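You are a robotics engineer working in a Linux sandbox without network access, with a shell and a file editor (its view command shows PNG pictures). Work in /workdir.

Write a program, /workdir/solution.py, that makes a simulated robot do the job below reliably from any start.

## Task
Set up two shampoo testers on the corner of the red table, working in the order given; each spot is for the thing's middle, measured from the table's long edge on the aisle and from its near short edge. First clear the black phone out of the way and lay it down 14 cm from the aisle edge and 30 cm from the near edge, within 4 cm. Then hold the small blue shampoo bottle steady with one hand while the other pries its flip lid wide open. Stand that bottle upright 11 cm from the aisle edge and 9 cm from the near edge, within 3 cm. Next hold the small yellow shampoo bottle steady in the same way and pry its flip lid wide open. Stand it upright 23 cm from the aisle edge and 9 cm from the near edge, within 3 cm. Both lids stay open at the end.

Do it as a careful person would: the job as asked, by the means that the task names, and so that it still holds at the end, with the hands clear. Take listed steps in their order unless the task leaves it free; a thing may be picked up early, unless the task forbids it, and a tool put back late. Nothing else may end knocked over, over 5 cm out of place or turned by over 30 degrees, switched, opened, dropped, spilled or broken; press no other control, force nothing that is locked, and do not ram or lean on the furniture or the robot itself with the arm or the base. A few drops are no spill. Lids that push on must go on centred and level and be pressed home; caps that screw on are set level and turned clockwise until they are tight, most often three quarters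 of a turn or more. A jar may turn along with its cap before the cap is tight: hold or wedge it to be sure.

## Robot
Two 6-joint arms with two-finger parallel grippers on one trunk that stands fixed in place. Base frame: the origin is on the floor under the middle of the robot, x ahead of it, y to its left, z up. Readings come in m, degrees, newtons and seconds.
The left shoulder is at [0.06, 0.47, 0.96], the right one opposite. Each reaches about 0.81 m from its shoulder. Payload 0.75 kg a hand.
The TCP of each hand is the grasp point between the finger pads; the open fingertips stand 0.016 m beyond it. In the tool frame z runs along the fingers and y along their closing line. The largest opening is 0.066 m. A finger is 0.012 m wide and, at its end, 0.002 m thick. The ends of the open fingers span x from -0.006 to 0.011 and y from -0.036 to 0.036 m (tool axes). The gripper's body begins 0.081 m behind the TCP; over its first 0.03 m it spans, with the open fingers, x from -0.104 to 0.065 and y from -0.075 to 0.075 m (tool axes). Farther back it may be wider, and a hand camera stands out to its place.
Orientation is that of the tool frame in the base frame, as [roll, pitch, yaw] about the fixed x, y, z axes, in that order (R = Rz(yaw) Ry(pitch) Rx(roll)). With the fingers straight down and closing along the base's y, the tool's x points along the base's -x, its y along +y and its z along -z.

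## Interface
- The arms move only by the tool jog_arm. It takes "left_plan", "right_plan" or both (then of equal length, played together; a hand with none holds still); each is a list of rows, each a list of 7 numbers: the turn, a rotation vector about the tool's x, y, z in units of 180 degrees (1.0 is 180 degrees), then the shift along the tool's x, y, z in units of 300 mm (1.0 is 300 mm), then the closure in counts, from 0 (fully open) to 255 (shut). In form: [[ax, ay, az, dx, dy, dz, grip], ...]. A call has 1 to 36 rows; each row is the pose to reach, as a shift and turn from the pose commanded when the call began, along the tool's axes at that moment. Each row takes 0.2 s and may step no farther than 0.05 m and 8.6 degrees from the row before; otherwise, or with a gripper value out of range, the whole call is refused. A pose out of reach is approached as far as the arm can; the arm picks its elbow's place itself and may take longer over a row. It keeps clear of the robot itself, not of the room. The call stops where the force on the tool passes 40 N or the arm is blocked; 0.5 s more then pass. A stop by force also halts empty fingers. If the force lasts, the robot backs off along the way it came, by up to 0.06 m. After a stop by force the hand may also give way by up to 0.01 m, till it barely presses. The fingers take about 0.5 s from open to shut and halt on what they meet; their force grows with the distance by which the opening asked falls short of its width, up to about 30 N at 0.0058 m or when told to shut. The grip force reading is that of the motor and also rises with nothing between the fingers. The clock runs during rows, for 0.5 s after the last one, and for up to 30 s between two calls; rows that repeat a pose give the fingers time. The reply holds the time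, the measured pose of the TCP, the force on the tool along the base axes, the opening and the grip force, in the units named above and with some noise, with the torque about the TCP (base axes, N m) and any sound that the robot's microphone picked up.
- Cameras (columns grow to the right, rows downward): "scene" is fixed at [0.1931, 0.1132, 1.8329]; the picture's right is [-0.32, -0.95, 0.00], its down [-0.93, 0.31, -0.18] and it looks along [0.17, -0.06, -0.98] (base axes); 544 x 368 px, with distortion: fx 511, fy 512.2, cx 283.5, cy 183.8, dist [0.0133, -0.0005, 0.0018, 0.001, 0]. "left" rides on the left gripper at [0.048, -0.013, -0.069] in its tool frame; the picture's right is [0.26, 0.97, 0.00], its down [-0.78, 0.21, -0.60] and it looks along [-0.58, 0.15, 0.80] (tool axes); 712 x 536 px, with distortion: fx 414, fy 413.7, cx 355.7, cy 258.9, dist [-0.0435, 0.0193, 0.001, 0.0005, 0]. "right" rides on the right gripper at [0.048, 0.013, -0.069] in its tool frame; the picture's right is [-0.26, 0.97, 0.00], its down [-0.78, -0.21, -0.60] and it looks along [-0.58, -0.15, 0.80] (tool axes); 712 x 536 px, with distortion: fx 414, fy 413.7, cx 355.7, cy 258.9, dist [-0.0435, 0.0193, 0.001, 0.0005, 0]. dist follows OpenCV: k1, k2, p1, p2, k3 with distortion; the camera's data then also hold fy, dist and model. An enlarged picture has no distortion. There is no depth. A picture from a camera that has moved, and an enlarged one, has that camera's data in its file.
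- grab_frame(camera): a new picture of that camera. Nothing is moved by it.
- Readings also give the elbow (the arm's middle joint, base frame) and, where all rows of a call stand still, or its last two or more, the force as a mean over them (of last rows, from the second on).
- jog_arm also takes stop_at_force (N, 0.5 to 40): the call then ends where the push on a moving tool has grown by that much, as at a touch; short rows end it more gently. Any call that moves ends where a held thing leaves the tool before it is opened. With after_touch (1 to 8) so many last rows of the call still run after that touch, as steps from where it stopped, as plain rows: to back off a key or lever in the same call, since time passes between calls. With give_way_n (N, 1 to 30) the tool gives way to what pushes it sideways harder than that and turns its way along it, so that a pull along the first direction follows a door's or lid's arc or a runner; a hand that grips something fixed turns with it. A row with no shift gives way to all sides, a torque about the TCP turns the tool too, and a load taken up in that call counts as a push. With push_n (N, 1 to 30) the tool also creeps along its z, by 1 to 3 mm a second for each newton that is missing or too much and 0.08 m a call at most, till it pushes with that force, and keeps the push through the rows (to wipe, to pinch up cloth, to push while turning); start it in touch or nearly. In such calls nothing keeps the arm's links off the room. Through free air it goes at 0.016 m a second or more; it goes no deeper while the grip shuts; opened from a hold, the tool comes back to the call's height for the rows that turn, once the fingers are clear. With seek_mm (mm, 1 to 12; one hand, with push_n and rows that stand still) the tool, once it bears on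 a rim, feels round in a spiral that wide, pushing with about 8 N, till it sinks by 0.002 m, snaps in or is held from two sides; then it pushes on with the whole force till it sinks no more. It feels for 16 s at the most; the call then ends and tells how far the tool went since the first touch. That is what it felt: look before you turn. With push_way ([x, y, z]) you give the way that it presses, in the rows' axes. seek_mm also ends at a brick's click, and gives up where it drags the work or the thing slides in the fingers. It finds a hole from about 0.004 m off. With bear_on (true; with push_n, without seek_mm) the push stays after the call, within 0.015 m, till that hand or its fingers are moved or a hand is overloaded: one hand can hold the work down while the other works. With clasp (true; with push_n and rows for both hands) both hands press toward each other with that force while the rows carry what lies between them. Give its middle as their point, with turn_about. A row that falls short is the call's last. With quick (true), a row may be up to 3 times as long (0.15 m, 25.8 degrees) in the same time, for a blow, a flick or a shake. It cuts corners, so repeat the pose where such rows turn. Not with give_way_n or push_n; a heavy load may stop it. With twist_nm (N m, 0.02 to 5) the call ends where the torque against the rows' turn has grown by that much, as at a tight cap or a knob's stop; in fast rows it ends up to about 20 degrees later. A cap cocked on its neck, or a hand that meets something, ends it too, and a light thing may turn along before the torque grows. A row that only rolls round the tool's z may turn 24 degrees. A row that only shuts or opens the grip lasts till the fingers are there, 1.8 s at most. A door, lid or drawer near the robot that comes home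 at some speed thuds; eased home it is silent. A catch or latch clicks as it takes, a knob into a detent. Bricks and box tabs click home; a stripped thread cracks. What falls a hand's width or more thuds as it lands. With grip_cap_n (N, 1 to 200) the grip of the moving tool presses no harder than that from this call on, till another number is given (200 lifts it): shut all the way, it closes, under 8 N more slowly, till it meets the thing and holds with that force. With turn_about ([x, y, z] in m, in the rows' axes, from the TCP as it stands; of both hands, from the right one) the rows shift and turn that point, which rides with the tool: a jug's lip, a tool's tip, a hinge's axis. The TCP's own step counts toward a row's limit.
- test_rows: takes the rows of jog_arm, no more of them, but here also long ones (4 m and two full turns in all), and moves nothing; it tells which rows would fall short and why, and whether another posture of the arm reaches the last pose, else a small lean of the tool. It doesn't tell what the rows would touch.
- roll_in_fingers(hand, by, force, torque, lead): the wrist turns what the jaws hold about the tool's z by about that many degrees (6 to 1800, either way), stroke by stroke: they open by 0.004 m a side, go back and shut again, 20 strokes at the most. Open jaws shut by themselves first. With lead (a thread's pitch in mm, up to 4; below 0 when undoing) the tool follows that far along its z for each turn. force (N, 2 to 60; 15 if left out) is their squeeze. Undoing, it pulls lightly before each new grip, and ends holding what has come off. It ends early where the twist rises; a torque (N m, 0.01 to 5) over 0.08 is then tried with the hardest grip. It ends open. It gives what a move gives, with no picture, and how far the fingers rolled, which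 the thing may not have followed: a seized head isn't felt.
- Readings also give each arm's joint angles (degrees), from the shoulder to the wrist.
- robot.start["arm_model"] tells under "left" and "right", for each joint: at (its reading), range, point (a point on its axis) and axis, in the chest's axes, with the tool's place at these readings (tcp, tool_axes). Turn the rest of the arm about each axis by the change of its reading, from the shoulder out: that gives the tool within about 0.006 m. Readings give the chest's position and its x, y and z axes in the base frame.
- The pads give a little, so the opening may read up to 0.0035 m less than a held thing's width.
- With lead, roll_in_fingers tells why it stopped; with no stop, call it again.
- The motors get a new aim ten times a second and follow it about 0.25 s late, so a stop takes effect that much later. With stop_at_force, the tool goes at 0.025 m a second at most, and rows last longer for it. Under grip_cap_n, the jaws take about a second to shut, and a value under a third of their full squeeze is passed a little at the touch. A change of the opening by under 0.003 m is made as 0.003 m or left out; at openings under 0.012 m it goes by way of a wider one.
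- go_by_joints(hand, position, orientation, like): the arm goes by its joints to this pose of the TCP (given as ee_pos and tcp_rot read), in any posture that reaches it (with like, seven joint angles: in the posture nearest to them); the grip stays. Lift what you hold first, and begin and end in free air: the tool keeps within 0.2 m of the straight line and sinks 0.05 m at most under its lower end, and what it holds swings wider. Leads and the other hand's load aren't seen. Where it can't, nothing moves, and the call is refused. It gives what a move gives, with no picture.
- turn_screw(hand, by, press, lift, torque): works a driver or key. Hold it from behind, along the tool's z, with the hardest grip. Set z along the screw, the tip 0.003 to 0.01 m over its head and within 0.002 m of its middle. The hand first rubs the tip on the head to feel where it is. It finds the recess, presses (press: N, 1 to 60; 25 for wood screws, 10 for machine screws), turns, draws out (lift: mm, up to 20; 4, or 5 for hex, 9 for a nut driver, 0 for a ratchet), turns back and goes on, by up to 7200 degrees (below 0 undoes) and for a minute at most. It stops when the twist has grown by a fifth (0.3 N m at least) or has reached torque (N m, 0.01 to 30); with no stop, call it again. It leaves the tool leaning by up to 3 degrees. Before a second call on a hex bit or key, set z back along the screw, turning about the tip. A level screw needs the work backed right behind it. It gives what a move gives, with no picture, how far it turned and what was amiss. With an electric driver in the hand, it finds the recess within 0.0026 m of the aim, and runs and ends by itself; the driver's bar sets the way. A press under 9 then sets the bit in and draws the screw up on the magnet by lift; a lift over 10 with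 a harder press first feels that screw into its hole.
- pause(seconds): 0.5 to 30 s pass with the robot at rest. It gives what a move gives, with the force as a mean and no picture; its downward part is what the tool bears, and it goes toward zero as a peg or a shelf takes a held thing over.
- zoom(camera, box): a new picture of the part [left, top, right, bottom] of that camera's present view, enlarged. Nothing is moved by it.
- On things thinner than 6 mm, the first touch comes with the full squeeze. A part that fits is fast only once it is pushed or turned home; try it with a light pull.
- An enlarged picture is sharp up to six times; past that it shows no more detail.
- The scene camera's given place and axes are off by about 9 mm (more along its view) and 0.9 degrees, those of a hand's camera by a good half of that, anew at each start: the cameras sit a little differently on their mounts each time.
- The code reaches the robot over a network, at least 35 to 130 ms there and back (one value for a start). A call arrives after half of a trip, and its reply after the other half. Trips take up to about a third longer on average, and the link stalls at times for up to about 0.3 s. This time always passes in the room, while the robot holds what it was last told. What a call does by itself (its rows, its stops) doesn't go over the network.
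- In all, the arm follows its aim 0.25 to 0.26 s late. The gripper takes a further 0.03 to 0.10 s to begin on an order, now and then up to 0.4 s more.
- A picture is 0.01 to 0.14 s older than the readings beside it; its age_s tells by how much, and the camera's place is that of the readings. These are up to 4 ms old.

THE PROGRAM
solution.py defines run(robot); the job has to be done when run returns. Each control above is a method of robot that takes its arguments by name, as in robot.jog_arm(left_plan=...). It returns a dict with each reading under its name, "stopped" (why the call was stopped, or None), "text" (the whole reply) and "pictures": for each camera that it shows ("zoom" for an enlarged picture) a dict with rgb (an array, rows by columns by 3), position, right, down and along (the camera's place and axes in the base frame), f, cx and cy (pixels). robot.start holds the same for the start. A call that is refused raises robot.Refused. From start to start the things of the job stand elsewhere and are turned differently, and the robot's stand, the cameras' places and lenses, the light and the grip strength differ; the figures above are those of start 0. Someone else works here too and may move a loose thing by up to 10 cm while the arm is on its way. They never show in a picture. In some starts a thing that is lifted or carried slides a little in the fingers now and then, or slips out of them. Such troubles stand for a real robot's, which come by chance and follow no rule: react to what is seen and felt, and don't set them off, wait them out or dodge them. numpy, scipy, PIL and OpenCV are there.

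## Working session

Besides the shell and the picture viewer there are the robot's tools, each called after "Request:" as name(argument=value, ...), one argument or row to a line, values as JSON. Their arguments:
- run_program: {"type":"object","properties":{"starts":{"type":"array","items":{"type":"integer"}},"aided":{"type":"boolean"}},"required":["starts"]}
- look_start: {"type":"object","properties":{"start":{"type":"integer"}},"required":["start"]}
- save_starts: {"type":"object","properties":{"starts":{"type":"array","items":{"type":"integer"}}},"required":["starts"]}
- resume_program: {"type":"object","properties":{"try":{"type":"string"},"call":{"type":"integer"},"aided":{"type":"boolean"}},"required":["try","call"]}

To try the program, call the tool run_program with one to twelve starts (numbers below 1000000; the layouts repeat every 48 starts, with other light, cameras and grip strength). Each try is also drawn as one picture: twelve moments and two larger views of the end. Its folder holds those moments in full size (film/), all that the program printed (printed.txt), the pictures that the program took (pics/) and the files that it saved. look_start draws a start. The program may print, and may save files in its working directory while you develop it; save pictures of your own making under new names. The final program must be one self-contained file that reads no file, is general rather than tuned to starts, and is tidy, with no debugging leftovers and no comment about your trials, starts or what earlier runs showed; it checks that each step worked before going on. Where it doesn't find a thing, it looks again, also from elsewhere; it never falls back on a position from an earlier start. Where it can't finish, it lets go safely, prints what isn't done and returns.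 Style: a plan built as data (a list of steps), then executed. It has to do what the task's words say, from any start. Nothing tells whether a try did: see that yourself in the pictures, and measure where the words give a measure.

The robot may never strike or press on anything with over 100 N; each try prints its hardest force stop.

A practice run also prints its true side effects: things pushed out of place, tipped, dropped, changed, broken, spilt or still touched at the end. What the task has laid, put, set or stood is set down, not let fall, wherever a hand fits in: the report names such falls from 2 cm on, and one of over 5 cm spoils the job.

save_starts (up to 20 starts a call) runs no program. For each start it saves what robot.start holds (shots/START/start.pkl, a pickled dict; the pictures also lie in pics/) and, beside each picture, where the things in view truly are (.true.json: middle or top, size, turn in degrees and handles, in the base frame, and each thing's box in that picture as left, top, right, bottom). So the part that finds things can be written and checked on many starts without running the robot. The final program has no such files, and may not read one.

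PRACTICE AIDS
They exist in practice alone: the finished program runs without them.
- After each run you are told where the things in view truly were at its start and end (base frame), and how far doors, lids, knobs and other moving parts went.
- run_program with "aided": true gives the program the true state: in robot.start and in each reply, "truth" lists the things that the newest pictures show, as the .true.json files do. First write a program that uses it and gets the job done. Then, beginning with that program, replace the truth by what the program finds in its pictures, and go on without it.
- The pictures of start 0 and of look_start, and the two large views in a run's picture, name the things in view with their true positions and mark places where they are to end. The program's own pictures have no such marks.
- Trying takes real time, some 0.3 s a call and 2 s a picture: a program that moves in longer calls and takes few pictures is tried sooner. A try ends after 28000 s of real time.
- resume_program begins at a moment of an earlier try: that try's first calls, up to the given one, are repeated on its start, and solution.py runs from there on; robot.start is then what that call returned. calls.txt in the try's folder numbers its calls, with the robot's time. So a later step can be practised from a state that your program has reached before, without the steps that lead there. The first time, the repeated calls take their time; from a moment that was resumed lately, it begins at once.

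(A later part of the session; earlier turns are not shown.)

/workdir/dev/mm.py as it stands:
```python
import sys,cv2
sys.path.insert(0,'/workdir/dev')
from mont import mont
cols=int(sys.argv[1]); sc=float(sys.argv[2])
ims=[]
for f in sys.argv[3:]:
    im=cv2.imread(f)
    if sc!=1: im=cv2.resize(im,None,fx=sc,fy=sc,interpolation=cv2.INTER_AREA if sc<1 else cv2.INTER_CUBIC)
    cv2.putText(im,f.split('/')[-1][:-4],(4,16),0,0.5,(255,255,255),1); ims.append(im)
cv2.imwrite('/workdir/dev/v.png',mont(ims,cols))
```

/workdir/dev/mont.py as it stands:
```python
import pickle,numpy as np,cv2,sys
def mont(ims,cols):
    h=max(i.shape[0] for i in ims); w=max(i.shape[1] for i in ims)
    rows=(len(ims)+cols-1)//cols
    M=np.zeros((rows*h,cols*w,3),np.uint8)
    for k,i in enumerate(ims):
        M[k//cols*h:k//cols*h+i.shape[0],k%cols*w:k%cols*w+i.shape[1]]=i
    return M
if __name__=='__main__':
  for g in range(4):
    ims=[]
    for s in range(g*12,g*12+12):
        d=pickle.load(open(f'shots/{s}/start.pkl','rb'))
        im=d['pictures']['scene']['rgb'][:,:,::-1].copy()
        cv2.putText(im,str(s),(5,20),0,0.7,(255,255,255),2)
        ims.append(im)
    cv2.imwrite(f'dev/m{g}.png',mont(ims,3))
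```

View /workdir/dev/v.png

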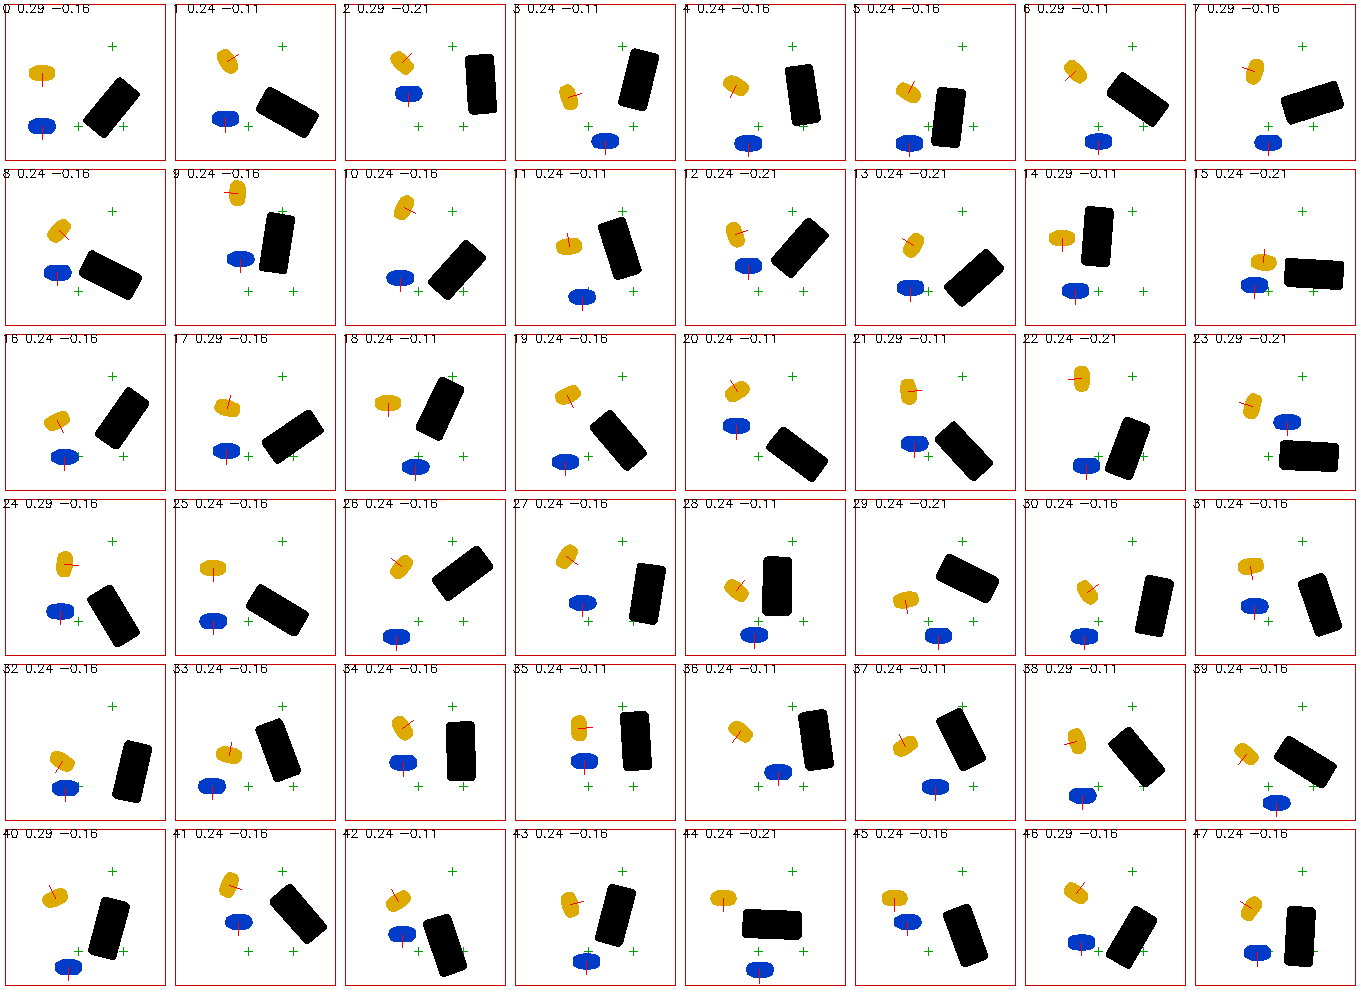

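Request:
run_program(
  starts=[1,3,5,9,15,18,24,25,26,32,37,41],
  aided=true,
)

```text
start 1: the program ran to its end; ended at 233 s after 135 calls; force stops 0; side effects: none; picture: runs/014_start1/film.png
truly, at the start (base frame, m): black phone middle [0.366, 0.017, 0.754], turned -29.0 degrees; red table front corner top [0.53, 0.06, 0.75], turned -90.0 degrees; shampoo bottle middle [0.35, 0.179, 0.84], turned -90.0 degrees; blue shampoo flip lid middle [0.35, 0.179, 0.935], turned to -0.0 degrees (shut 0.0, open 150.0); shampoo bottle middle [0.501, 0.174, 0.835], turned 31.0 degrees; yellow shampoo flip lid middle [0.501, 0.174, 0.925], turned to -0.0 degrees (shut 0.0, open 150.0); black phone volume key middle [0.349, 0.064, 0.754], slid to -0.0 (shut 0.0, open 0.001); black phone side key middle [0.412, 0.021, 0.754], slid to -0.0 (shut 0.0, open 0.001); snack pouch middle [0.42, 0.352, 0.783], turned -90.0 degrees; small snack pouch middle [0.471, 0.349, 0.76], turned -90.0 degrees; snack pouch middle [0.386, 0.522, 0.786], turned -89.0 degrees; small snack pouch middle [0.471, 0.519, 0.765], turned -90.0 degrees
truly, at the end (base frame, m): black phone middle [0.527, 0.033, 0.754], turned -16.0 degrees; red table front corner top [0.53, 0.06, 0.75], turned -90.0 degrees; shampoo bottle middle [0.387, 0.031, 0.84], turned -74.0 degrees; blue shampoo flip lid middle [0.387, 0.031, 0.935], turned to -0.0 degrees (shut 0.0, open 150.0); shampoo bottle middle [0.501, 0.174, 0.835], turned 31.0 degrees; yellow shampoo flip lid middle [0.501, 0.174, 0.925], turned to -0.0 degrees (shut 0.0, open 150.0); snack pouch middle [0.386, 0.522, 0.786], turned -89.0 degrees; snack pouch middle [0.42, 0.352, 0.783], turned -90.0 degrees; small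 snack pouch middle [0.471, 0.349, 0.76], turned -90.0 degrees
truly, parts that move: blue shampoo flip lid turns from 0 (shut) to 150 (open) degrees: -0 at the start, -0 to -0 on the way, -0 at the end; yellow shampoo flip lid turns from 0 (shut) to 150 (open) degrees: -0 at the start, -0 to -0 on the way, -0 at the end; black phone volume key slides from 0 (shut) to 1 (open) mm: -0 at the start, -0 to -0 on the way, -0 at the end; black phone side key slides from 0 (shut) to 1 (open) mm: -0 at the start, -0 to -0 on the way, -0 at the end; controller small key slides from 0 (shut) to 2 (open) mm: -0 at the start, -0 to -0 on the way, -0 at the end; controller key slides from 0 (shut) to 2 (open) mm: -0 at the start, -0 to -0 on the way, -0 at the end; controller thumb stick turns from -20 (shut) to 20 (open) degrees: 0 at the start, 0 to 0 on the way, 0 at the end
Trying to lay the phone at its spot: the phone is no longer where it was.
Trying to hold the blue bottle and pry its lid open: the blue is not where it was.
Trying to hold the blue bottle and pry its lid open: the blue is not where it was.
Trying to hold the blue bottle and pry its lid open: the blue is not where it was.
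Not done: hold the blue bottle and pry its lid open; stand the blue bottle at its spot; hold the yellow bottle and pry its lid open; stand the yellow bottle at its spot.

start 3: the program ran to its end; ended at 286 s after 150 calls; force stops 0; side effects: none; picture: runs/014_start3/film.png
truly, at the start (base frame, m): black phone middle [0.452, -0.013, 0.754], turned -104.0 degrees; red table front corner top [0.53, 0.06, 0.75], turned -90.0 degrees; shampoo bottle middle [0.291, 0.075, 0.84], turned -90.0 degrees; blue shampoo flip lid middle [0.291, 0.075, 0.935], turned to -0.0 degrees (shut 0.0, open 150.0); shampoo bottle middle [0.406, 0.171, 0.835], turned 17.0 degrees; yellow shampoo flip lid middle [0.406, 0.171, 0.925], turned to -0.0 degrees (shut 0.0, open 150.0); black phone side key middle [0.468, -0.056, 0.754], slid to -0.0 (shut 0.0, open 0.001); snack pouch middle [0.42, 0.352, 0.783], turned -90.0 degrees; black phone volume key middle [0.492, 0.016, 0.754], slid to -0.0 (shut 0.0, open 0.001); small snack pouch middle [0.471, 0.349, 0.76], turned -90.0 degrees
truly, at the end (base frame, m): black phone middle [0.539, 0.033, 0.754], turned -101.0 degrees; red table front corner top [0.53, 0.06, 0.75], turned -90.0 degrees; shampoo bottle middle [0.334, 0.001, 0.84], turned -49.0 degrees; blue shampoo flip lid middle [0.357, 0.022, 0.934], turned to 150.0 degrees (shut 0.0, open 150.0); shampoo bottle middle [0.343, 0.18, 0.835], turned -61.0 degrees; yellow shampoo flip lid middle [0.343, 0.179, 0.925], turned to -0.0 degrees (shut 0.0, open 150.0); snack pouch middle [0.386, 0.522, 0.786], turned -89.0 degrees; snack pouch middle [0.42, 0.352, 0.783], turned -90.0 degrees; small snack pouch middle [0.471, 0.349, 0.76], turned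 -90.0 degrees
truly, parts that move: blue shampoo flip lid turns from 0 (shut) to 150 (open) degrees: -0 at the start, -0 to 150 on the way, 150 at the end; yellow shampoo flip lid turns from 0 (shut) to 150 (open) degrees: -0 at the start, -0 to -0 on the way, -0 at the end; black phone side key slides from 0 (shut) to 1 (open) mm: -0 at the start, -0 to -0 on the way, -0 at the end; black phone volume key slides from 0 (shut) to 1 (open) mm: -0 at the start, -0 to -0 on the way, -0 at the end; controller small key slides from 0 (shut) to 2 (open) mm: -0 at the start, -0 to -0 on the way, -0 at the end; controller key slides from 0 (shut) to 2 (open) mm: -0 at the start, -0 to -0 on the way, -0 at the end; controller thumb stick turns from -20 (shut) to 20 (open) degrees: 0 at the start, 0 to 0 on the way, 0 at the end
Trying to hold the yellow bottle and pry its lid open: the yellow is not where it was.
Trying to hold the yellow bottle and pry its lid open: the yellow is not where it was.
Trying to hold the yellow bottle and pry its lid open: the yellow is not where it was.
Not done: hold the yellow bottle and pry its lid open; stand the yellow bottle at its spot.

start 5: the program ran to its end; ended at 301 s after 165 calls; force stops 0; side effects: none; picture: runs/014_start5/film.png
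truly, at the start (base frame, m): black phone middle [0.353, 0.016, 0.754], turned -96.0 degrees; red table front corner top [0.53, 0.01, 0.75], turned -90.0 degrees; shampoo bottle middle [0.285, 0.119, 0.84], turned -90.0 degrees; blue shampoo flip lid middle [0.285, 0.119, 0.935], turned to -0.0 degrees (shut 0.0, open 150.0); shampoo bottle middle [0.418, 0.122, 0.835], turned 60.0 degrees; yellow shampoo flip lid middle [0.418, 0.122, 0.925], turned to -0.0 degrees (shut 0.0, open 150.0); snack pouch middle [0.42, 0.302, 0.783], turned -90.0 degrees; black phone side key middle [0.375, -0.024, 0.754], slid to -0.0 (shut 0.0, open 0.001); black phone volume key middle [0.389, 0.051, 0.754], slid to -0.0 (shut 0.0, open 0.001); snack pouch middle [0.386, 0.472, 0.786], turned -89.0 degrees; small snack pouch middle [0.471, 0.299, 0.76], turned -90.0 degrees; small snack pouch middle [0.471, 0.469, 0.765], turned -90.0 degrees
truly, at the end (base frame, m): black phone middle [0.548, -0.02, 0.754], turned -92.0 degrees; red table front corner top [0.53, 0.01, 0.75], turned -90.0 degrees; shampoo bottle middle [0.334, -0.052, 0.84], turned -60.0 degrees; blue shampoo flip lid middle [0.361, -0.036, 0.934], turned to 150.0 degrees (shut 0.0, open 150.0); shampoo bottle middle [0.331, 0.07, 0.835], turned -100.0 degrees; yellow shampoo flip lid middle [0.362, 0.064, 0.924], turned to 150.0 degrees (shut 0.0, open 150.0); snack pouch middle [0.386, 0.472, 0.786], turned -89.0 degrees; snack pouch middle [0.42, 0.302, 0.783], turned -90.0 degrees; small snack pouch middle [0.471, 0.299, 0.76], turned -90.0 degrees
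truly, parts that move: blue shampoo flip lid turns from 0 (shut) to 150 (open) degrees: -0 at the start, -0 to 150 on the way, 150 at the end; yellow shampoo flip lid turns from 0 (shut) to 150 (open) degrees: -0 at the start, -0 to 150 on the way, 150 at the end; black phone side key slides from 0 (shut) to 1 (open) mm: -0 at the start, -0 to -0 on the way, -0 at the end; black phone volume key slides from 0 (shut) to 1 (open) mm: -0 at the start, -0 to -0 on the way, -0 at the end; controller small key slides from 0 (shut) to 2 (open) mm: -0 at the start, -0 to -0 on the way, -0 at the end; controller key slides from 0 (shut) to 2 (open) mm: -0 at the start, -0 to -0 on the way, -0 at the end; controller thumb stick turns from -20 (shut) to 20 (open) degrees: 0 at the start, 0 to 0 on the way, 0 at the end
All steps are done.

start 9: the program ran to its end; ended at 365 s after 204 calls; force stops 0; side effects: none; picture: runs/014_start9/film.png
truly, at the start (base frame, m): black phone middle [0.456, -0.006, 0.754], turned 81.0 degrees; red table front corner top [0.53, 0.01, 0.75], turned -90.0 degrees; shampoo bottle middle [0.415, 0.089, 0.84], turned -90.0 degrees; blue shampoo flip lid middle [0.415, 0.089, 0.935], turned to -0.0 degrees (shut 0.0, open 150.0); shampoo bottle middle [0.588, 0.098, 0.835], turned 178.0 degrees; yellow shampoo flip lid middle [0.588, 0.098, 0.925], turned to -0.0 degrees (shut 0.0, open 150.0); snack pouch middle [0.42, 0.302, 0.783], turned -90.0 degrees; small snack pouch middle [0.471, 0.299, 0.76], turned -90.0 degrees; black phone side key middle [0.436, 0.036, 0.754], slid to -0.0 (shut 0.0, open 0.001); snack pouch middle [0.386, 0.472, 0.786], turned -89.0 degrees; black phone volume key middle [0.419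, -0.039, 0.754], slid to -0.0 (shut 0.0, open 0.001); small snack pouch middle [0.471, 0.469, 0.765], turned -90.0 degrees
truly, at the end (base frame, m): black phone middle [0.536, -0.012, 0.754], turned 82.0 degrees; red table front corner top [0.53, 0.01, 0.75], turned -90.0 degrees; shampoo bottle middle [0.333, -0.05, 0.84], turned -99.0 degrees; blue shampoo flip lid middle [0.363, -0.055, 0.934], turned to 150.0 degrees (shut 0.0, open 150.0); shampoo bottle middle [0.382, 0.094, 0.835], turned -76.0 degrees; yellow shampoo flip lid middle [0.381, 0.094, 0.925], turned to -0.0 degrees (shut 0.0, open 150.0); snack pouch middle [0.386, 0.472, 0.786], turned -89.0 degrees; snack pouch middle [0.362, 0.65, 0.766], turned -88.0 degrees; snack pouch middle [0.505, 0.675, 0.827], turned -90.0 degrees; small snack pouch middle [0.471, 0.469, 0.765], turned -90.0 degrees; snack pouch middle [0.42, 0.302, 0.783], turned -90.0 degrees; small snack pouch middle [0.471, 0.299, 0.76], turned -90.0 degrees
truly, parts that move: blue shampoo flip lid turns from 0 (shut) to 150 (open) degrees: -0 at the start, -0 to 150 on the way, 150 at the end; yellow shampoo flip lid turns from 0 (shut) to 150 (open) degrees: -0 at the start, -0 to -0 on the way, -0 at the end; black phone side key slides from 0 (shut) to 1 (open) mm: -0 at the start, -0 to -0 on the way, -0 at the end; black phone volume key slides from 0 (shut) to 1 (open) mm: -0 at the start, -0 to -0 on the way, -0 at the end; controller small key slides from 0 (shut) to 2 (open) mm: -0 at the start, -0 to -0 on the way, -0 at the end; controller key slides from 0 (shut) to 2 (open) mm: -0 at the start, -0 to -0 on the way, -0 at the end; controller thumb stick turns from -20 (shut) to 20 (open) degrees: 0 at the start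, 0 to 0 on the way, 0 at the end
Trying to hold the yellow bottle and pry its lid open: the yellow is not where it was.
Trying to hold the yellow bottle and pry its lid open: the yellow is not where it was.
Not done: hold the yellow bottle and pry its lid open; stand the yellow bottle at its spot.

start 15: the program ran to its end; ended at 295 s after 156 calls; force stops 0; side effects: none; picture: runs/014_start15/film.png
truly, at the start (base frame, m): black phone middle [0.376, -0.101, 0.754], turned 176.0 degrees; red table front corner top [0.53, -0.04, 0.75], turned -90.0 degrees; shampoo bottle middle [0.346, 0.056, 0.84], turned -90.0 degrees; blue shampoo flip lid middle [0.346, 0.056, 0.935], turned to -0.0 degrees (shut 0.0, open 150.0); shampoo bottle middle [0.406, 0.032, 0.835], turned 86.0 degrees; yellow shampoo flip lid middle [0.406, 0.032, 0.925], turned to -0.0 degrees (shut 0.0, open 150.0); black phone side key middle [0.336, -0.124, 0.754], slid to -0.0 (shut 0.0, open 0.001); black phone volume key middle [0.412, -0.136, 0.754], slid to -0.0 (shut 0.0, open 0.001); snack pouch middle [0.42, 0.252, 0.783], turned -90.0 degrees; small snack pouch middle [0.471, 0.249, 0.76], turned -90.0 degrees; snack pouch middle [0.386, 0.422, 0.786], turned -89.0 degrees
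truly, at the end (base frame, m): black phone middle [0.541, -0.06, 0.754], turned 167.0 degrees; red table front corner top [0.53, -0.04, 0.75], turned -90.0 degrees; shampoo bottle middle [0.332, -0.099, 0.84], turned -49.0 degrees; blue shampoo flip lid middle [0.356, -0.078, 0.934], turned to 150.0 degrees (shut 0.0, open 150.0); shampoo bottle middle [0.332, 0.021, 0.835], turned -101.0 degrees; yellow shampoo flip lid middle [0.362, 0.015, 0.924], turned to 150.0 degrees (shut 0.0, open 150.0); snack pouch middle [0.362, 0.6, 0.766], turned -88.0 degrees; snack pouch middle [0.386, 0.422, 0.786], turned -89.0 degrees; snack pouch middle [0.505, 0.625, 0.827], turned -90.0 degrees; small snack pouch middle [0.471, 0.419, 0.765], turned -90.0 degrees; snack pouch middle [0.42, 0.252, 0.783], turned -90.0 degrees
truly, parts that move: blue shampoo flip lid turns from 0 (shut) to 150 (open) degrees: -0 at the start, -0 to 150 on the way, 150 at the end; yellow shampoo flip lid turns from 0 (shut) to 150 (open) degrees: -0 at the start, -0 to 150 on the way, 150 at the end; black phone side key slides from 0 (shut) to 1 (open) mm: -0 at the start, -0 to -0 on the way, -0 at the end; black phone volume key slides from 0 (shut) to 1 (open) mm: -0 at the start, -0 to -0 on the way, -0 at the end; controller small key slides from 0 (shut) to 2 (open) mm: -0 at the start, -0 to -0 on the way, -0 at the end; controller key slides from 0 (shut) to 2 (open) mm: -0 at the start, -0 to -0 on the way, -0 at the end; controller thumb stick turns from -20 (shut) to 20 (open) degrees: 0 at the start, 0 to 0 on the way, 0 at the end
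All steps are done.

start 18: the program ran to its end; ended at 420 s after 236 calls; force stops 0; side effects: none; picture: runs/014_start18/film.png
truly, at the start (base frame, m): black phone middle [0.455, 0.062, 0.754], turned -115.0 degrees; red table front corner top [0.53, 0.06, 0.75], turned -90.0 degrees; shampoo bottle middle [0.302, 0.126, 0.84], turned -90.0 degrees; blue shampoo flip lid middle [0.302, 0.126, 0.935], turned to -0.0 degrees (shut 0.0, open 150.0); shampoo bottle middle [0.47, 0.199, 0.835], turned -90.0 degrees; yellow shampoo flip lid middle [0.47, 0.199, 0.925], turned to -0.0 degrees (shut 0.0, open 150.0); snack pouch middle [0.42, 0.352, 0.783], turned -90.0 degrees; black phone side key middle [0.462, 0.016, 0.754], slid to -0.0 (shut 0.0, open 0.001); small snack pouch middle [0.471, 0.349, 0.76], turned -90.0 degrees; black phone volume key middle [0.5, 0.083, 0.754], slid to -0.0 (shut 0.0, open 0.001); snack pouch middle [0.386, 0.522, 0.786], turned -89.0 degrees; small snack pouch middle [0.471, 0.519, 0.765], turned -90.0 degrees
truly, at the end (base frame, m): black phone middle [0.535, 0.037, 0.754], turned -116.0 degrees; red table front corner top [0.53, 0.06, 0.75], turned -90.0 degrees; shampoo bottle middle [0.332, -0.001, 0.84], turned -88.0 degrees; blue shampoo flip lid middle [0.363, 0.0, 0.934], turned to 150.0 degrees (shut 0.0, open 150.0); shampoo bottle middle [0.304, 0.178, 0.835], turned 118.0 degrees; yellow shampoo flip lid middle [0.304, 0.178, 0.925], turned to -0.0 degrees (shut 0.0, open 150.0); snack pouch middle [0.386, 0.522, 0.786], turned -89.0 degrees; snack pouch middle [0.42, 0.352, 0.783], turned -90.0 degrees; small snack pouch middle [0.471, 0.349, 0.76], turned -90.0 degrees
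truly, parts that move: blue shampoo flip lid turns from 0 (shut) to 150 (open) degrees: -0 at the start, -0 to 150 on the way, 150 at the end; yellow shampoo flip lid turns from 0 (shut) to 150 (open) degrees: -0 at the start, -0 to -0 on the way, -0 at the end; black phone side key slides from 0 (shut) to 1 (open) mm: -0 at the start, -0 to -0 on the way, -0 at the end; black phone volume key slides from 0 (shut) to 1 (open) mm: -0 at the start, -0 to -0 on the way, -0 at the end; controller small key slides from 0 (shut) to 2 (open) mm: -0 at the start, -0 to -0 on the way, -0 at the end; controller key slides from 0 (shut) to 2 (open) mm: -0 at the start, -0 to -0 on the way, -0 at the end; controller thumb stick turns from -20 (shut) to 20 (open) degrees: 0 at the start, 0 to 0 on the way, 0 at the end
Trying to hold the blue bottle and pry its lid open: the blue is not where it was.
Trying to hold the blue bottle and pry its lid open: the blue is not where it was.
Trying to hold the yellow bottle and pry its lid open: the yellow is not where it was.
Trying to hold the yellow bottle and pry its lid open: the yellow is not where it was.
Not done: hold the yellow bottle and pry its lid open; stand the yellow bottle at its spot.

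start 24: the program ran to its end; ended at 252 s after 141 calls; force stops 0; side effects: none; picture: runs/014_start24/film.png
truly, at the start (base frame, m): black phone middle [0.394, -0.023, 0.754], turned -59.0 degrees; red table front corner top [0.58, 0.01, 0.75], turned -90.0 degrees; shampoo bottle middle [0.406, 0.117, 0.84], turned -90.0 degrees; blue shampoo flip lid middle [0.406, 0.117, 0.935], turned to -0.0 degrees (shut 0.0, open 150.0); shampoo bottle middle [0.53, 0.105, 0.835], turned -6.0 degrees; yellow shampoo flip lid middle [0.53, 0.105, 0.925], turned to -0.0 degrees (shut 0.0, open 150.0); black phone volume key middle [0.402, 0.026, 0.754], slid to -0.0 (shut 0.0, open 0.001); black phone side key middle [0.436, -0.042, 0.754], slid to -0.0 (shut 0.0, open 0.001); snack pouch middle [0.47, 0.302, 0.783], turned -90.0 degrees; small snack pouch middle [0.521, 0.299, 0.76], turned -90.0 degrees
truly, at the end (base frame, m): black phone middle [0.591, -0.016, 0.754], turned -36.0 degrees; red table front corner top [0.58, 0.01, 0.75], turned -90.0 degrees; shampoo bottle middle [0.383, -0.052, 0.84], turned -88.0 degrees; blue shampoo flip lid middle [0.414, -0.051, 0.934], turned to 150.0 degrees (shut 0.0, open 150.0); shampoo bottle middle [0.382, 0.07, 0.835], turned -100.0 degrees; yellow shampoo flip lid middle [0.413, 0.065, 0.924], turned to 150.0 degrees (shut 0.0, open 150.0); snack pouch middle [0.436, 0.472, 0.786], turned -89.0 degrees; snack pouch middle [0.412, 0.65, 0.766], turned -88.0 degrees; small snack pouch middle [0.521, 0.469, 0.765], turned -90.0 degrees; snack pouch middle [0.47, 0.302, 0.783], turned -90.0 degrees
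truly, parts that move: blue shampoo flip lid turns from 0 (shut) to 150 (open) degrees: -0 at the start, -0 to 150 on the way, 150 at the end; yellow shampoo flip lid turns from 0 (shut) to 150 (open) degrees: -0 at the start, -0 to 150 on the way, 150 at the end; black phone volume key slides from 0 (shut) to 1 (open) mm: -0 at the start, -0 to -0 on the way, -0 at the end; black phone side key slides from 0 (shut) to 1 (open) mm: -0 at the start, -0 to -0 on the way, -0 at the end; controller small key slides from 0 (shut) to 2 (open) mm: -0 at the start, -0 to -0 on the way, -0 at the end; controller key slides from 0 (shut) to 2 (open) mm: -0 at the start, -0 to -0 on the way, -0 at the end; controller thumb stick turns from -20 (shut) to 20 (open) degrees: 0 at the start, 0 to 0 on the way, 0 at the end
Trying to hold the yellow bottle and pry its lid open: the yellow is not where it was.
All steps are done.

start 25: the program ran to its end; ended at 284 s after 158 calls; force stops 0; side effects: none; picture: runs/014_start25/film.png
truly, at the start (base frame, m): black phone middle [0.359, -0.007, 0.754], turned -31.0 degrees; red table front corner top [0.53, 0.01, 0.75], turned -90.0 degrees; shampoo bottle middle [0.33, 0.162, 0.84], turned -90.0 degrees; blue shampoo flip lid middle [0.33, 0.162, 0.935], turned to -0.0 degrees (shut 0.0, open 150.0); shampoo bottle middle [0.47, 0.162, 0.835], turned -90.0 degrees; yellow shampoo flip lid middle [0.47, 0.162, 0.925], turned to -0.0 degrees (shut 0.0, open 150.0); black phone volume key middle [0.343, 0.04, 0.754], slid to -0.0 (shut 0.0, open 0.001); black phone side key middle [0.405, -0.004, 0.754], slid to -0.0 (shut 0.0, open 0.001); snack pouch middle [0.42, 0.302, 0.783], turned -90.0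 degrees; snack pouch middle [0.386, 0.472, 0.786], turned -89.0 degrees; small snack pouch middle [0.471, 0.299, 0.76], turned -90.0 degrees; small snack pouch middle [0.471, 0.469, 0.765], turned -90.0 degrees
truly, at the end (base frame, m): black phone middle [0.536, -0.009, 0.754], turned -27.0 degrees; red table front corner top [0.53, 0.01, 0.75], turned -90.0 degrees; shampoo bottle middle [0.33, -0.053, 0.84], turned -81.0 degrees; blue shampoo flip lid middle [0.361, -0.048, 0.934], turned to 150.0 degrees (shut 0.0, open 150.0); shampoo bottle middle [0.331, 0.07, 0.835], turned -100.0 degrees; yellow shampoo flip lid middle [0.362, 0.065, 0.924], turned to 150.0 degrees (shut 0.0, open 150.0); snack pouch middle [0.386, 0.472, 0.786], turned -89.0 degrees; snack pouch middle [0.42, 0.302, 0.783], turned -90.0 degrees; small snack pouch middle [0.471, 0.299, 0.76], turned -90.0 degrees
truly, parts that move: blue shampoo flip lid turns from 0 (shut) to 150 (open) degrees: -0 at the start, -0 to 150 on the way, 150 at the end; yellow shampoo flip lid turns from 0 (shut) to 150 (open) degrees: -0 at the start, -0 to 150 on the way, 150 at the end; black phone volume key slides from 0 (shut) to 1 (open) mm: -0 at the start, -0 to -0 on the way, -0 at the end; black phone side key slides from 0 (shut) to 1 (open) mm: -0 at the start, -0 to -0 on the way, -0 at the end; controller small key slides from 0 (shut) to 2 (open) mm: -0 at the start, -0 to -0 on the way, -0 at the end; controller key slides from 0 (shut) to 2 (open) mm: -0 at the start, -0 to -0 on the way, -0 at the end; controller thumb stick turns from -20 (shut) to 20 (open) degrees: 0 at the start, 0 to 0 on the way, 0 at the end
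Trying to hold the yellow bottle and pry its lid open: the yellow is not where it was.
All steps are done.

start 26: the program ran to its end; ended at 263 s after 146 calls; force stops 0; side effects: none; picture: runs/014_start26/film.png
truly, at the start (base frame, m): black phone middle [0.456, -0.047, 0.754], turned -143.0 degrees; red table front corner top [0.53, 0.01, 0.75], turned -90.0 degrees; shampoo bottle middle [0.289, 0.127, 0.84], turned -90.0 degrees; blue shampoo flip lid middle [0.289, 0.127, 0.935], turned to -0.0 degrees (shut 0.0, open 150.0); shampoo bottle middle [0.473, 0.113, 0.835], turned 139.0 degrees; yellow shampoo flip lid middle [0.473, 0.113, 0.925], turned to -0.0 degrees (shut 0.0, open 150.0); snack pouch middle [0.42, 0.302, 0.783], turned -90.0 degrees; small snack pouch middle [0.471, 0.299, 0.76], turned -90.0 degrees; black phone side key middle [0.441, -0.091, 0.754], slid to -0.0 (shut 0.0, open 0.001); snack pouch middle [0.386, 0.472, 0.786], turned -89.0 degrees; black phone volume key middle [0.506, -0.05, 0.754], slid to -0.0 (shut 0.0, open 0.001); small snack pouch middle [0.471, 0.469, 0.765], turned -90.0 degrees
truly, at the end (base frame, m): black phone middle [0.54, -0.015, 0.754], turned -138.0 degrees; red table front corner top [0.53, 0.01, 0.75], turned -90.0 degrees; shampoo bottle middle [0.332, -0.053, 0.84], turned -90.0 degrees; blue shampoo flip lid middle [0.363, -0.053, 0.934], turned to 150.0 degrees (shut 0.0, open 150.0); shampoo bottle middle [0.382, 0.096, 0.835], turned -74.0 degrees; yellow shampoo flip lid middle [0.382, 0.095, 0.925], turned to -0.0 degrees (shut 0.0, open 150.0); snack pouch middle [0.386, 0.472, 0.786], turned -89.0 degrees; snack pouch middle [0.362, 0.65, 0.766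], turned -88.0 degrees; snack pouch middle [0.505, 0.675, 0.827], turned -90.0 degrees; small snack pouch middle [0.471, 0.469, 0.765], turned -90.0 degrees; snack pouch middle [0.42, 0.302, 0.783], turned -90.0 degrees; small snack pouch middle [0.471, 0.299, 0.76], turned -90.0 degrees
truly, parts that move: blue shampoo flip lid turns from 0 (shut) to 150 (open) degrees: -0 at the start, -0 to 150 on the way, 150 at the end; yellow shampoo flip lid turns from 0 (shut) to 150 (open) degrees: -0 at the start, -0 to -0 on the way, -0 at the end; black phone side key slides from 0 (shut) to 1 (open) mm: -0 at the start, -0 to -0 on the way, -0 at the end; black phone volume key slides from 0 (shut) to 1 (open) mm: -0 at the start, -0 to -0 on the way, -0 at the end; controller small key slides from 0 (shut) to 2 (open) mm: -0 at the start, -0 to -0 on the way, -0 at the end; controller key slides from 0 (shut) to 2 (open) mm: -0 at the start, -0 to -0 on the way, -0 at the end; controller thumb stick turns from -20 (shut) to 20 (open) degrees: 0 at the start, 0 to 0 on the way, 0 at the end
Trying to hold the yellow bottle and pry its lid open: the yellow is not where it was.
Trying to hold the yellow bottle and pry its lid open: the yellow is not where it was.
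Not done: hold the yellow bottle and pry its lid open; stand the yellow bottle at its spot.

start 32: the program ran to its end; ended at 193 s after 114 calls; force stops 0; side effects: none; picture: runs/014_start32/film.png
truly, at the start (base frame, m): black phone middle [0.368, -0.073, 0.754], turned 77.0 degrees; red table front corner top [0.53, 0.01, 0.75], turned -90.0 degrees; shampoo bottle middle [0.325, 0.103, 0.84], turned -90.0 degrees; blue shampoo flip lid middle [0.325, 0.103, 0.935], turned to -0.0 degrees (shut 0.0, open 150.0); shampoo bottle middle [0.396, 0.112, 0.835], turned -120.0 degrees; yellow shampoo flip lid middle [0.396, 0.112, 0.925], turned to -0.0 degrees (shut 0.0, open 150.0); snack pouch middle [0.42, 0.302, 0.783], turned -90.0 degrees; black phone volume key middle [0.328, -0.103, 0.754], slid to -0.0 (shut 0.0, open 0.001); black phone side key middle [0.351, -0.03, 0.754], slid to -0.0 (shut 0.0, open 0.001); small snack pouch middle [0.471, 0.299, 0.76], turned -90.0 degrees; snack pouch middle [0.386, 0.472, 0.786], turned -89.0 degrees; small snack pouch middle [0.471, 0.469, 0.765], turned -90.0 degrees
truly, at the end (base frame, m): black phone middle [0.539, -0.016, 0.754], turned 80.0 degrees; red table front corner top [0.53, 0.01, 0.75], turned -90.0 degrees; shampoo bottle middle [0.3, 0.024, 0.84], turned -60.0 degrees; blue shampoo flip lid middle [0.3, 0.024, 0.935], turned to -0.0 degrees (shut 0.0, open 150.0); shampoo bottle middle [0.396, 0.112, 0.835], turned -120.0 degrees; yellow shampoo flip lid middle [0.396, 0.112, 0.925], turned to -0.0 degrees (shut 0.0, open 150.0); snack pouch middle [0.386, 0.472, 0.786], turned -89.0 degrees; snack pouch middle [0.362, 0.65, 0.766], turned -88.0 degrees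; snack pouch middle [0.505, 0.675, 0.827], turned -90.0 degrees; small snack pouch middle [0.471, 0.469, 0.765], turned -90.0 degrees; snack pouch middle [0.42, 0.302, 0.783], turned -90.0 degrees; small snack pouch middle [0.471, 0.299, 0.76], turned -90.0 degrees
truly, parts that move: blue shampoo flip lid turns from 0 (shut) to 150 (open) degrees: -0 at the start, -0 to -0 on the way, -0 at the end; yellow shampoo flip lid turns from 0 (shut) to 150 (open) degrees: -0 at the start, -0 to -0 on the way, -0 at the end; black phone volume key slides from 0 (shut) to 1 (open) mm: -0 at the start, -0 to -0 on the way, -0 at the end; black phone side key slides from 0 (shut) to 1 (open) mm: -0 at the start, -0 to -0 on the way, -0 at the end; controller small key slides from 0 (shut) to 2 (open) mm: -0 at the start, -0 to -0 on the way, -0 at the end; controller key slides from 0 (shut) to 2 (open) mm: -0 at the start, -0 to -0 on the way, -0 at the end; controller thumb stick turns from -20 (shut) to 20 (open) degrees: 0 at the start, 0 to 0 on the way, 0 at the end
Trying to hold the blue bottle and pry its lid open: the blue is not where it was.
Trying to hold the blue bottle and pry its lid open: the blue is not where it was.
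Trying to hold the blue bottle and pry its lid open: the blue is not where it was.
Not done: hold the blue bottle and pry its lid open; stand the blue bottle at its spot; hold the yellow bottle and pry its lid open; stand the yellow bottle at its spot.

start 37: the program ran to its end; ended at 284 s after 168 calls; force stops 0; side effects: none; picture: runs/014_start37/film.png
truly, at the start (base frame, m): black phone middle [0.453, 0.033, 0.754], turned -64.0 degrees; red table front corner top [0.53, 0.06, 0.75], turned -90.0 degrees; shampoo bottle middle [0.328, 0.101, 0.84], turned -90.0 degrees; blue shampoo flip lid middle [0.328, 0.101, 0.935], turned to -0.0 degrees (shut 0.0, open 150.0); shampoo bottle middle [0.435, 0.18, 0.835], turned 118.0 degrees; yellow shampoo flip lid middle [0.435, 0.18, 0.925], turned to -0.0 degrees (shut 0.0, open 150.0); snack pouch middle [0.42, 0.352, 0.783], turned -90.0 degrees; black phone side key middle [0.493, 0.01, 0.754], slid to -0.0 (shut 0.0, open 0.001); black phone volume key middle [0.465, 0.081, 0.754], slid to -0.0 (shut 0.0, open 0.001); small snack pouch middle [0.471, 0.349, 0.76], turned -90.0 degrees; snack pouch middle [0.386, 0.522, 0.786], turned -89.0 degrees
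truly, at the end (base frame, m): black phone middle [0.537, 0.036, 0.754], turned -63.0 degrees; red table front corner top [0.53, 0.06, 0.75], turned -90.0 degrees; shampoo bottle middle [0.332, -0.002, 0.84], turned -79.0 degrees; blue shampoo flip lid middle [0.363, 0.004, 0.934], turned to 150.0 degrees (shut 0.0, open 150.0); shampoo bottle middle [0.341, 0.179, 0.835], turned -60.0 degrees; yellow shampoo flip lid middle [0.341, 0.178, 0.925], turned to -0.0 degrees (shut 0.0, open 150.0); snack pouch middle [0.386, 0.522, 0.786], turned -89.0 degrees; snack pouch middle [0.362, 0.7, 0.766], turned -88.0 degrees; small snack pouch middle [0.471, 0.519, 0.765], turned -90.0 degrees; snack pouch middle [0.505, 0.725, 0.827], turned -90.0 degrees; snack pouch middle [0.42, 0.352, 0.783], turned -90.0 degrees; small snack pouch middle [0.471, 0.349, 0.76], turned -90.0 degrees
truly, parts that move: blue shampoo flip lid turns from 0 (shut) to 150 (open) degrees: -0 at the start, -0 to 150 on the way, 150 at the end; yellow shampoo flip lid turns from 0 (shut) to 150 (open) degrees: -0 at the start, -0 to -0 on the way, -0 at the end; black phone side key slides from 0 (shut) to 1 (open) mm: -0 at the start, -0 to -0 on the way, -0 at the end; black phone volume key slides from 0 (shut) to 1 (open) mm: -0 at the start, -0 to -0 on the way, -0 at the end; controller small key slides from 0 (shut) to 2 (open) mm: -0 at the start, -0 to -0 on the way, -0 at the end; controller key slides from 0 (shut) to 2 (open) mm: -0 at the start, -0 to -0 on the way, -0 at the end; controller thumb stick turns from -20 (shut) to 20 (open) degrees: 0 at the start, 0 to 0 on the way, 0 at the end
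Trying to hold the yellow bottle and pry its lid open: the yellow is not where it was.
Trying to hold the yellow bottle and pry its lid open: the yellow is not where it was.
Not done: hold the yellow bottle and pry its lid open; stand the yellow bottle at its spot.

start 41: the program ran to its end; ended at 528 s after 289 calls; force stops 0; side effects: none; picture: runs/014_start41/film.png
truly, at the start (base frame, m): black phone middle [0.428, -0.062, 0.754], turned 131.0 degrees; red table front corner top [0.53, 0.01, 0.75], turned -90.0 degrees; shampoo bottle middle [0.407, 0.094, 0.84], turned -90.0 degrees; blue shampoo flip lid middle [0.407, 0.094, 0.935], turned to -0.0 degrees (shut 0.0, open 150.0); shampoo bottle middle [0.504, 0.12, 0.835], turned -21.0 degrees; yellow shampoo flip lid middle [0.504, 0.12, 0.925], turned to -0.0 degrees (shut 0.0, open 150.0); snack pouch middle [0.42, 0.302, 0.783], turned -90.0 degrees; black phone side key middle [0.383, -0.05, 0.754], slid to -0.0 (shut 0.0, open 0.001); black phone volume key middle [0.429, -0.112, 0.754], slid to -0.0 (shut 0.0, open 0.001); small snack pouch middle [0.471, 0.299, 0.76], turned -90.0 degrees; snack pouch middle [0.386, 0.472, 0.786], turned -89.0 degrees
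truly, at the end (base frame, m): black phone middle [0.54, -0.015, 0.754], turned 131.0 degrees; red table front corner top [0.53, 0.01, 0.75], turned -90.0 degrees; shampoo bottle middle [0.33, -0.052, 0.84], turned -100.0 degrees; blue shampoo flip lid middle [0.361, -0.057, 0.934], turned to 150.0 degrees (shut 0.0, open 150.0); shampoo bottle middle [0.381, 0.093, 0.835], turned -76.0 degrees; yellow shampoo flip lid middle [0.411, 0.101, 0.924], turned to 150.0 degrees (shut 0.0, open 150.0); snack pouch middle [0.386, 0.472, 0.786], turned -89.0 degrees; snack pouch middle [0.362, 0.65, 0.766], turned -88.0 degrees; snack pouch middle [0.505, 0.675, 0.827], turned -90.0 degrees; small snack pouch middle [0.471, 0.469, 0.765], turned -90.0 degrees; snack pouch middle [0.42, 0.302, 0.783], turned -90.0 degrees; small snack pouch middle [0.471, 0.299, 0.76], turned -90.0 degrees
truly, parts that move: blue shampoo flip lid turns from 0 (shut) to 150 (open) degrees: -0 at the start, -0 to 150 on the way, 150 at the end; yellow shampoo flip lid turns from 0 (shut) to 150 (open) degrees: -0 at the start, -0 to 150 on the way, 150 at the end; black phone side key slides from 0 (shut) to 1 (open) mm: -0 at the start, -0 to -0 on the way, -0 at the end; black phone volume key slides from 0 (shut) to 1 (open) mm: -0 at the start, -0 to -0 on the way, -0 at the end; controller small key slides from 0 (shut) to 2 (open) mm: -0 at the start, -0 to -0 on the way, -0 at the end; controller key slides from 0 (shut) to 2 (open) mm: -0 at the start, -0 to -0 on the way, -0 at the end; controller thumb stick turns from -20 (shut) to 20 (open) degrees: 0 at the start, 0 to 0 on the way, 0 at the end
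Trying to hold the blue bottle and pry its lid open: the right arm stopped: out of reach.
Trying to hold the yellow bottle and pry its lid open: the yellow is not where it was.
Trying to hold the yellow bottle and pry its lid open: the yellow is not where it was.
Not done: hold the yellow bottle and pry its lid open; stand the yellow bottle at its spot.
```

```bash
cd /workdir; for s in 1 3 9 18 24 25 26 32 37 41; do echo "== $s"; grep -v "jog\|check_hold" runs/014_start$s/log.txt | grep -B2 "TROUBLE in \(pry\|reach_for\)" | grep "look\|TROUBLE" | sed -e 's/  p(.*) *b(/ b(/' | cut -c1-170 | head -6; done
```

```text
== 1
[26]   look scene t0.84 p0.14 b0.81 y0.80  p(125,127,151)e[-61,15,5] b(110,288,-90,L10)e[-0,-1,-1] y(262,283,31)e[1,-1,-1] tab [0.1 0.5]
[26] TROUBLE in reach_for the phone is no longer where it was
[68]   look scene t0.75 b0.65 y- p-  p(285,144,165)e[-2,1,0] b(99,185,-73,L10)e[-1,-1,-2] y(262,282,31)e[1,-2,0] tab [0.1 1. ]
[69]   look right t- b0.35 y- p-  p(285,144,165)e[-2,1,0] b(99,185,-73,L10)e[-1,-1,-2] y(262,282,31)e[1,-2,0] tab [0.1 1. ]
[69] TROUBLE in pry the blue is not where it was
[98]   look scene t0.62 b0.74 y- p0.83  p(286,145,165)e[-1,2,0] b(141,148,-75,L10)e[-0,-2,-1] y(262,282,31)e[1,-2,-0] tab [0.1 1.5]
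== 3
[91]   look scene t0.86 p- b- y0.79  p(296,144,79)e[-3,1,0] b(91,112,-49,L150)e[-3,1,0,l150] y(99,290,-61,L10)e[-2,1,1,t2] tab [1.7 0.4]
[92]   look right t- p- b- y0.38  p(296,144,79)e[-3,1,0] b(91,112,-49,L150)e[-3,1,0,l150] y(99,290,-61,L10)e[-2,1,1,t2] tab [1.7 0.4]
[92] TROUBLE in pry the yellow is not where it was
[115]   look scene t0.86 p- b- y0.78  p(297,144,79)e[-2,1,-0] b(91,112,-48,L150)e[-3,1,0,l150] y(101,291,-60,L10)e[-2,1,-0,t1] tab [1.7 0.4]
[116]   look right t- p- b- y0.36  p(297,144,79)e[-2,1,-0] b(91,112,-48,L150)e[-3,1,0,l150] y(101,291,-60,L10)e[-2,1,-0,t1] tab [1.7 0.4]
[116] TROUBLE in pry the yellow is not where it was
== 9
[170]   look scene t0.72 p- b0.65 y0.65  p(296,148,82)e[0,-0,-0] b(92,112,-100,L150)e[-1,2,-1,l150] y(144,255,-75,L10)e[1,1,1,t1] tab [0.6 0.4]
[171]   look right t- p- b- y0.34  p(296,148,82)e[0,-0,-0] b(92,112,-100,L150)e[-1,2,-1,l150] y(144,255,-75,L10)e[1,1,1,t1] tab [0.6 0.4]
[171] TROUBLE in pry the yellow is not where it was
[196]   look scene t0.71 p- b0.64 y0.65  p(297,148,82)e[1,-0,-0] b(92,112,-100,L150)e[-1,2,-1,l150] y(144,255,-76,L10)e[0,1,0,t1] tab [0.6 0.4]
[197]   look right t- p- b- y0.40  p(297,148,82)e[1,-0,-0] b(92,112,-100,L150)e[-1,2,-1,l150] y(144,255,-76,L10)e[0,1,0,t1] tab [0.6 0.4]
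[197] TROUBLE in pry the yellow is not where it was
== 18
[54]   look scene t0.82 p- b0.65 y-  p(294,148,65)e[-1,1,1] b(100,183,-74,L10)e[-1,1,-0] y(230,310,90,L20)e[-0,1,180] tab [0.4 0.2]
[55]   look right t- p- b0.41 y-  p(294,148,65)e[-1,1,1] b(100,183,-74,L10)e[-1,1,-0] y(230,310,90,L20)e[-0,1,180] tab [0.4 0.2]
[55] TROUBLE in pry the blue is not where it was
[79]   look scene t0.61 p- b0.64 y-  p(294,149,64)e[-1,2,0] b(139,148,-73,L10)e[-2,0,-0,t1] y(229,310,90,L20)e[-1,1,-180] tab [0.4 0.2]
[80]   look right t- p- b0.41 y-  p(294,149,64)e[-1,2,0] b(139,148,-73,L10)e[-2,0,-0,t1] y(229,310,90,L20)e[-1,1,-180] tab [0.4 0.2]
[80] TROUBLE in pry the blue is not where it was
== 24
[92]   look scene t- p- b- y0.62  p(299,145,144)e[-2,1,-0] b(92,109,-88,L140)e[-1,1,0,l150] y(142,256,-74,L10)e[-1,1,0,t1] tab [2.2 0.4]
[93]   look right t- p- b- y0.37  p(299,145,144)e[-2,1,-0] b(92,109,-88,L140)e[-1,1,0,l150] y(142,256,-74,L10)e[-1,1,0,t1] tab [2.2 0.4]
[93] TROUBLE in pry the yellow is not where it was
== 25
[110]   look scene t- p- b- y0.71  p(295,152,153)e[-1,1,-1] b(89,107,-79,L150)e[-1,0,2,l150] y(141,255,-75,L10)e[-2,1,1] tab [2.5 3.2]
[111]   look right t- p- b- y0.38  p(295,152,153)e[-1,1,-1] b(89,107,-79,L150)e[-1,0,2,l150] y(141,255,-75,L10)e[-2,1,1] tab [2.5 3.2]
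[111] TROUBLE in pry the yellow is not where it was
== 26
[109]   look scene t- p0.84 b- y0.61  p(299,145,42)e[-1,0,0] b(92,108,-89,L150)e[-0,1,1,l150] y(142,254,-75,L10)e[0,1,1] tab [2.7 0.2]
[110]   look right t- p- b- y0.33  p(299,145,42)e[-1,0,0] b(92,108,-89,L150)e[-0,1,1,l150] y(142,254,-75,L10)e[0,1,1] tab [2.7 0.2]
[110] TROUBLE in pry the yellow is not where it was
[135]   look scene t- p0.83 b- y0.64  p(299,145,42)e[-1,0,0] b(92,108,-90,L150)e[-0,1,1,l150] y(141,256,-75,L10)e[-1,-0,-1] tab [2.7 0.2]
[136]   look right t- p- b- y0.41  p(299,145,42)e[-1,0,0] b(92,108,-90,L150)e[-0,1,1,l150] y(141,256,-75,L10)e[-1,-0,-1] tab [2.7 0.2]
[136] TROUBLE in pry the yellow is not where it was
== 32
[53]   look scene t0.82 p- b0.61 y0.84  p(299,145,80)e[0,1,0] b(63,255,-74,L10)e[1,2,-0,t1] y(157,273,-120,L10)e[1,1,0] tab [0.9 0.8]
[54]   look right t- p- b0.32 y-  p(299,145,80)e[0,1,0] b(63,255,-74,L10)e[1,2,-0,t1] y(157,273,-120,L10)e[1,1,0] tab [0.9 0.8]
[54] TROUBLE in pry the blue is not where it was
[79]   look scene t0.78 p- b0.63 y0.84  p(299,145,80)e[-0,1,0] b(63,185,-60,L10)e[1,1,-0,t1] y(157,273,-120,L10)e[1,1,1] tab [0.9 0.8]
[80]   look right t- p- b0.31 y-  p(299,145,80)e[-0,1,0] b(63,185,-60,L10)e[1,1,-0,t1] y(157,273,-120,L10)e[1,1,1] tab [0.9 0.8]
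[80] TROUBLE in pry the blue is not where it was
== 37
[133]   look scene t0.69 p- b- y0.70  p(295,146,117)e[-2,-0,0] b(89,109,-79,L150)e[-3,1,-0,l150] y(100,290,-59,L20)e[-1,1,1] tab [2.3 0.6]
[134]   look right t- p- b- y0.36  p(295,146,117)e[-2,-0,0] b(89,109,-79,L150)e[-3,1,-0,l150] y(100,290,-59,L20)e[-1,1,1] tab [2.3 0.6]
[134] TROUBLE in pry the yellow is not where it was
[157]   look scene t0.70 p- b- y0.73  p(295,146,117)e[-2,-0,0] b(89,109,-79,L150)e[-3,1,0,l150] y(100,289,-59,L10)e[-1,0,0] tab [2.3 0.6]
[158]   look right t- p- b- y0.40  p(295,146,117)e[-2,-0,0] b(89,109,-79,L150)e[-3,1,0,l150] y(100,289,-59,L10)e[-1,0,0] tab [2.3 0.6]
[158] TROUBLE in pry the yellow is not where it was
== 41
[75]   look scene t0.78 p- b0.61 y-  p(298,144,132)e[-2,-1,0] b(139,149,106)e[-1,1,-1] y(263,280,-21)e[-1,0,-1] tab [0.2 4.3]
[76]   look right t- p- b0.47 y-  p(298,144,132)e[-2,-1,0] b(140,148,106)e[-0,0,-1] y(263,280,-21)e[-1,0,-1] tab [0.2 4.3]
[78] TROUBLE in pry the right arm stopped: out of reach
[239]   look scene t0.76 p- b0.77 y0.53  p(299,144,132)e[-1,-1,0] b(90,109,-100,L150)e[-0,1,-1,l150] y(140,254,-75)e[0,0,1,l150] tab [0.8 6.5]
[240]   look right t- p- b- y0.36  p(299,144,132)e[-1,-1,0] b(90,109,-100,L150)e[-0,1,-1,l150] y(140,254,-75)e[0,0,1,l150] tab [0.8 6.5]
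[240] TROUBLE in pry the yellow is not where it was
```

```bash
cd /workdir && python3 dev/mm.py 3 0.75 runs/014_start1/v069_right.jpg runs/014_start3/v092_right.jpg runs/014_start9/v171_right.jpg runs/014_start32/v054_right.jpg runs/014_start26/v110_right.jpg runs/014_start41/v076_right.jpg
```

```text
(no output)
```

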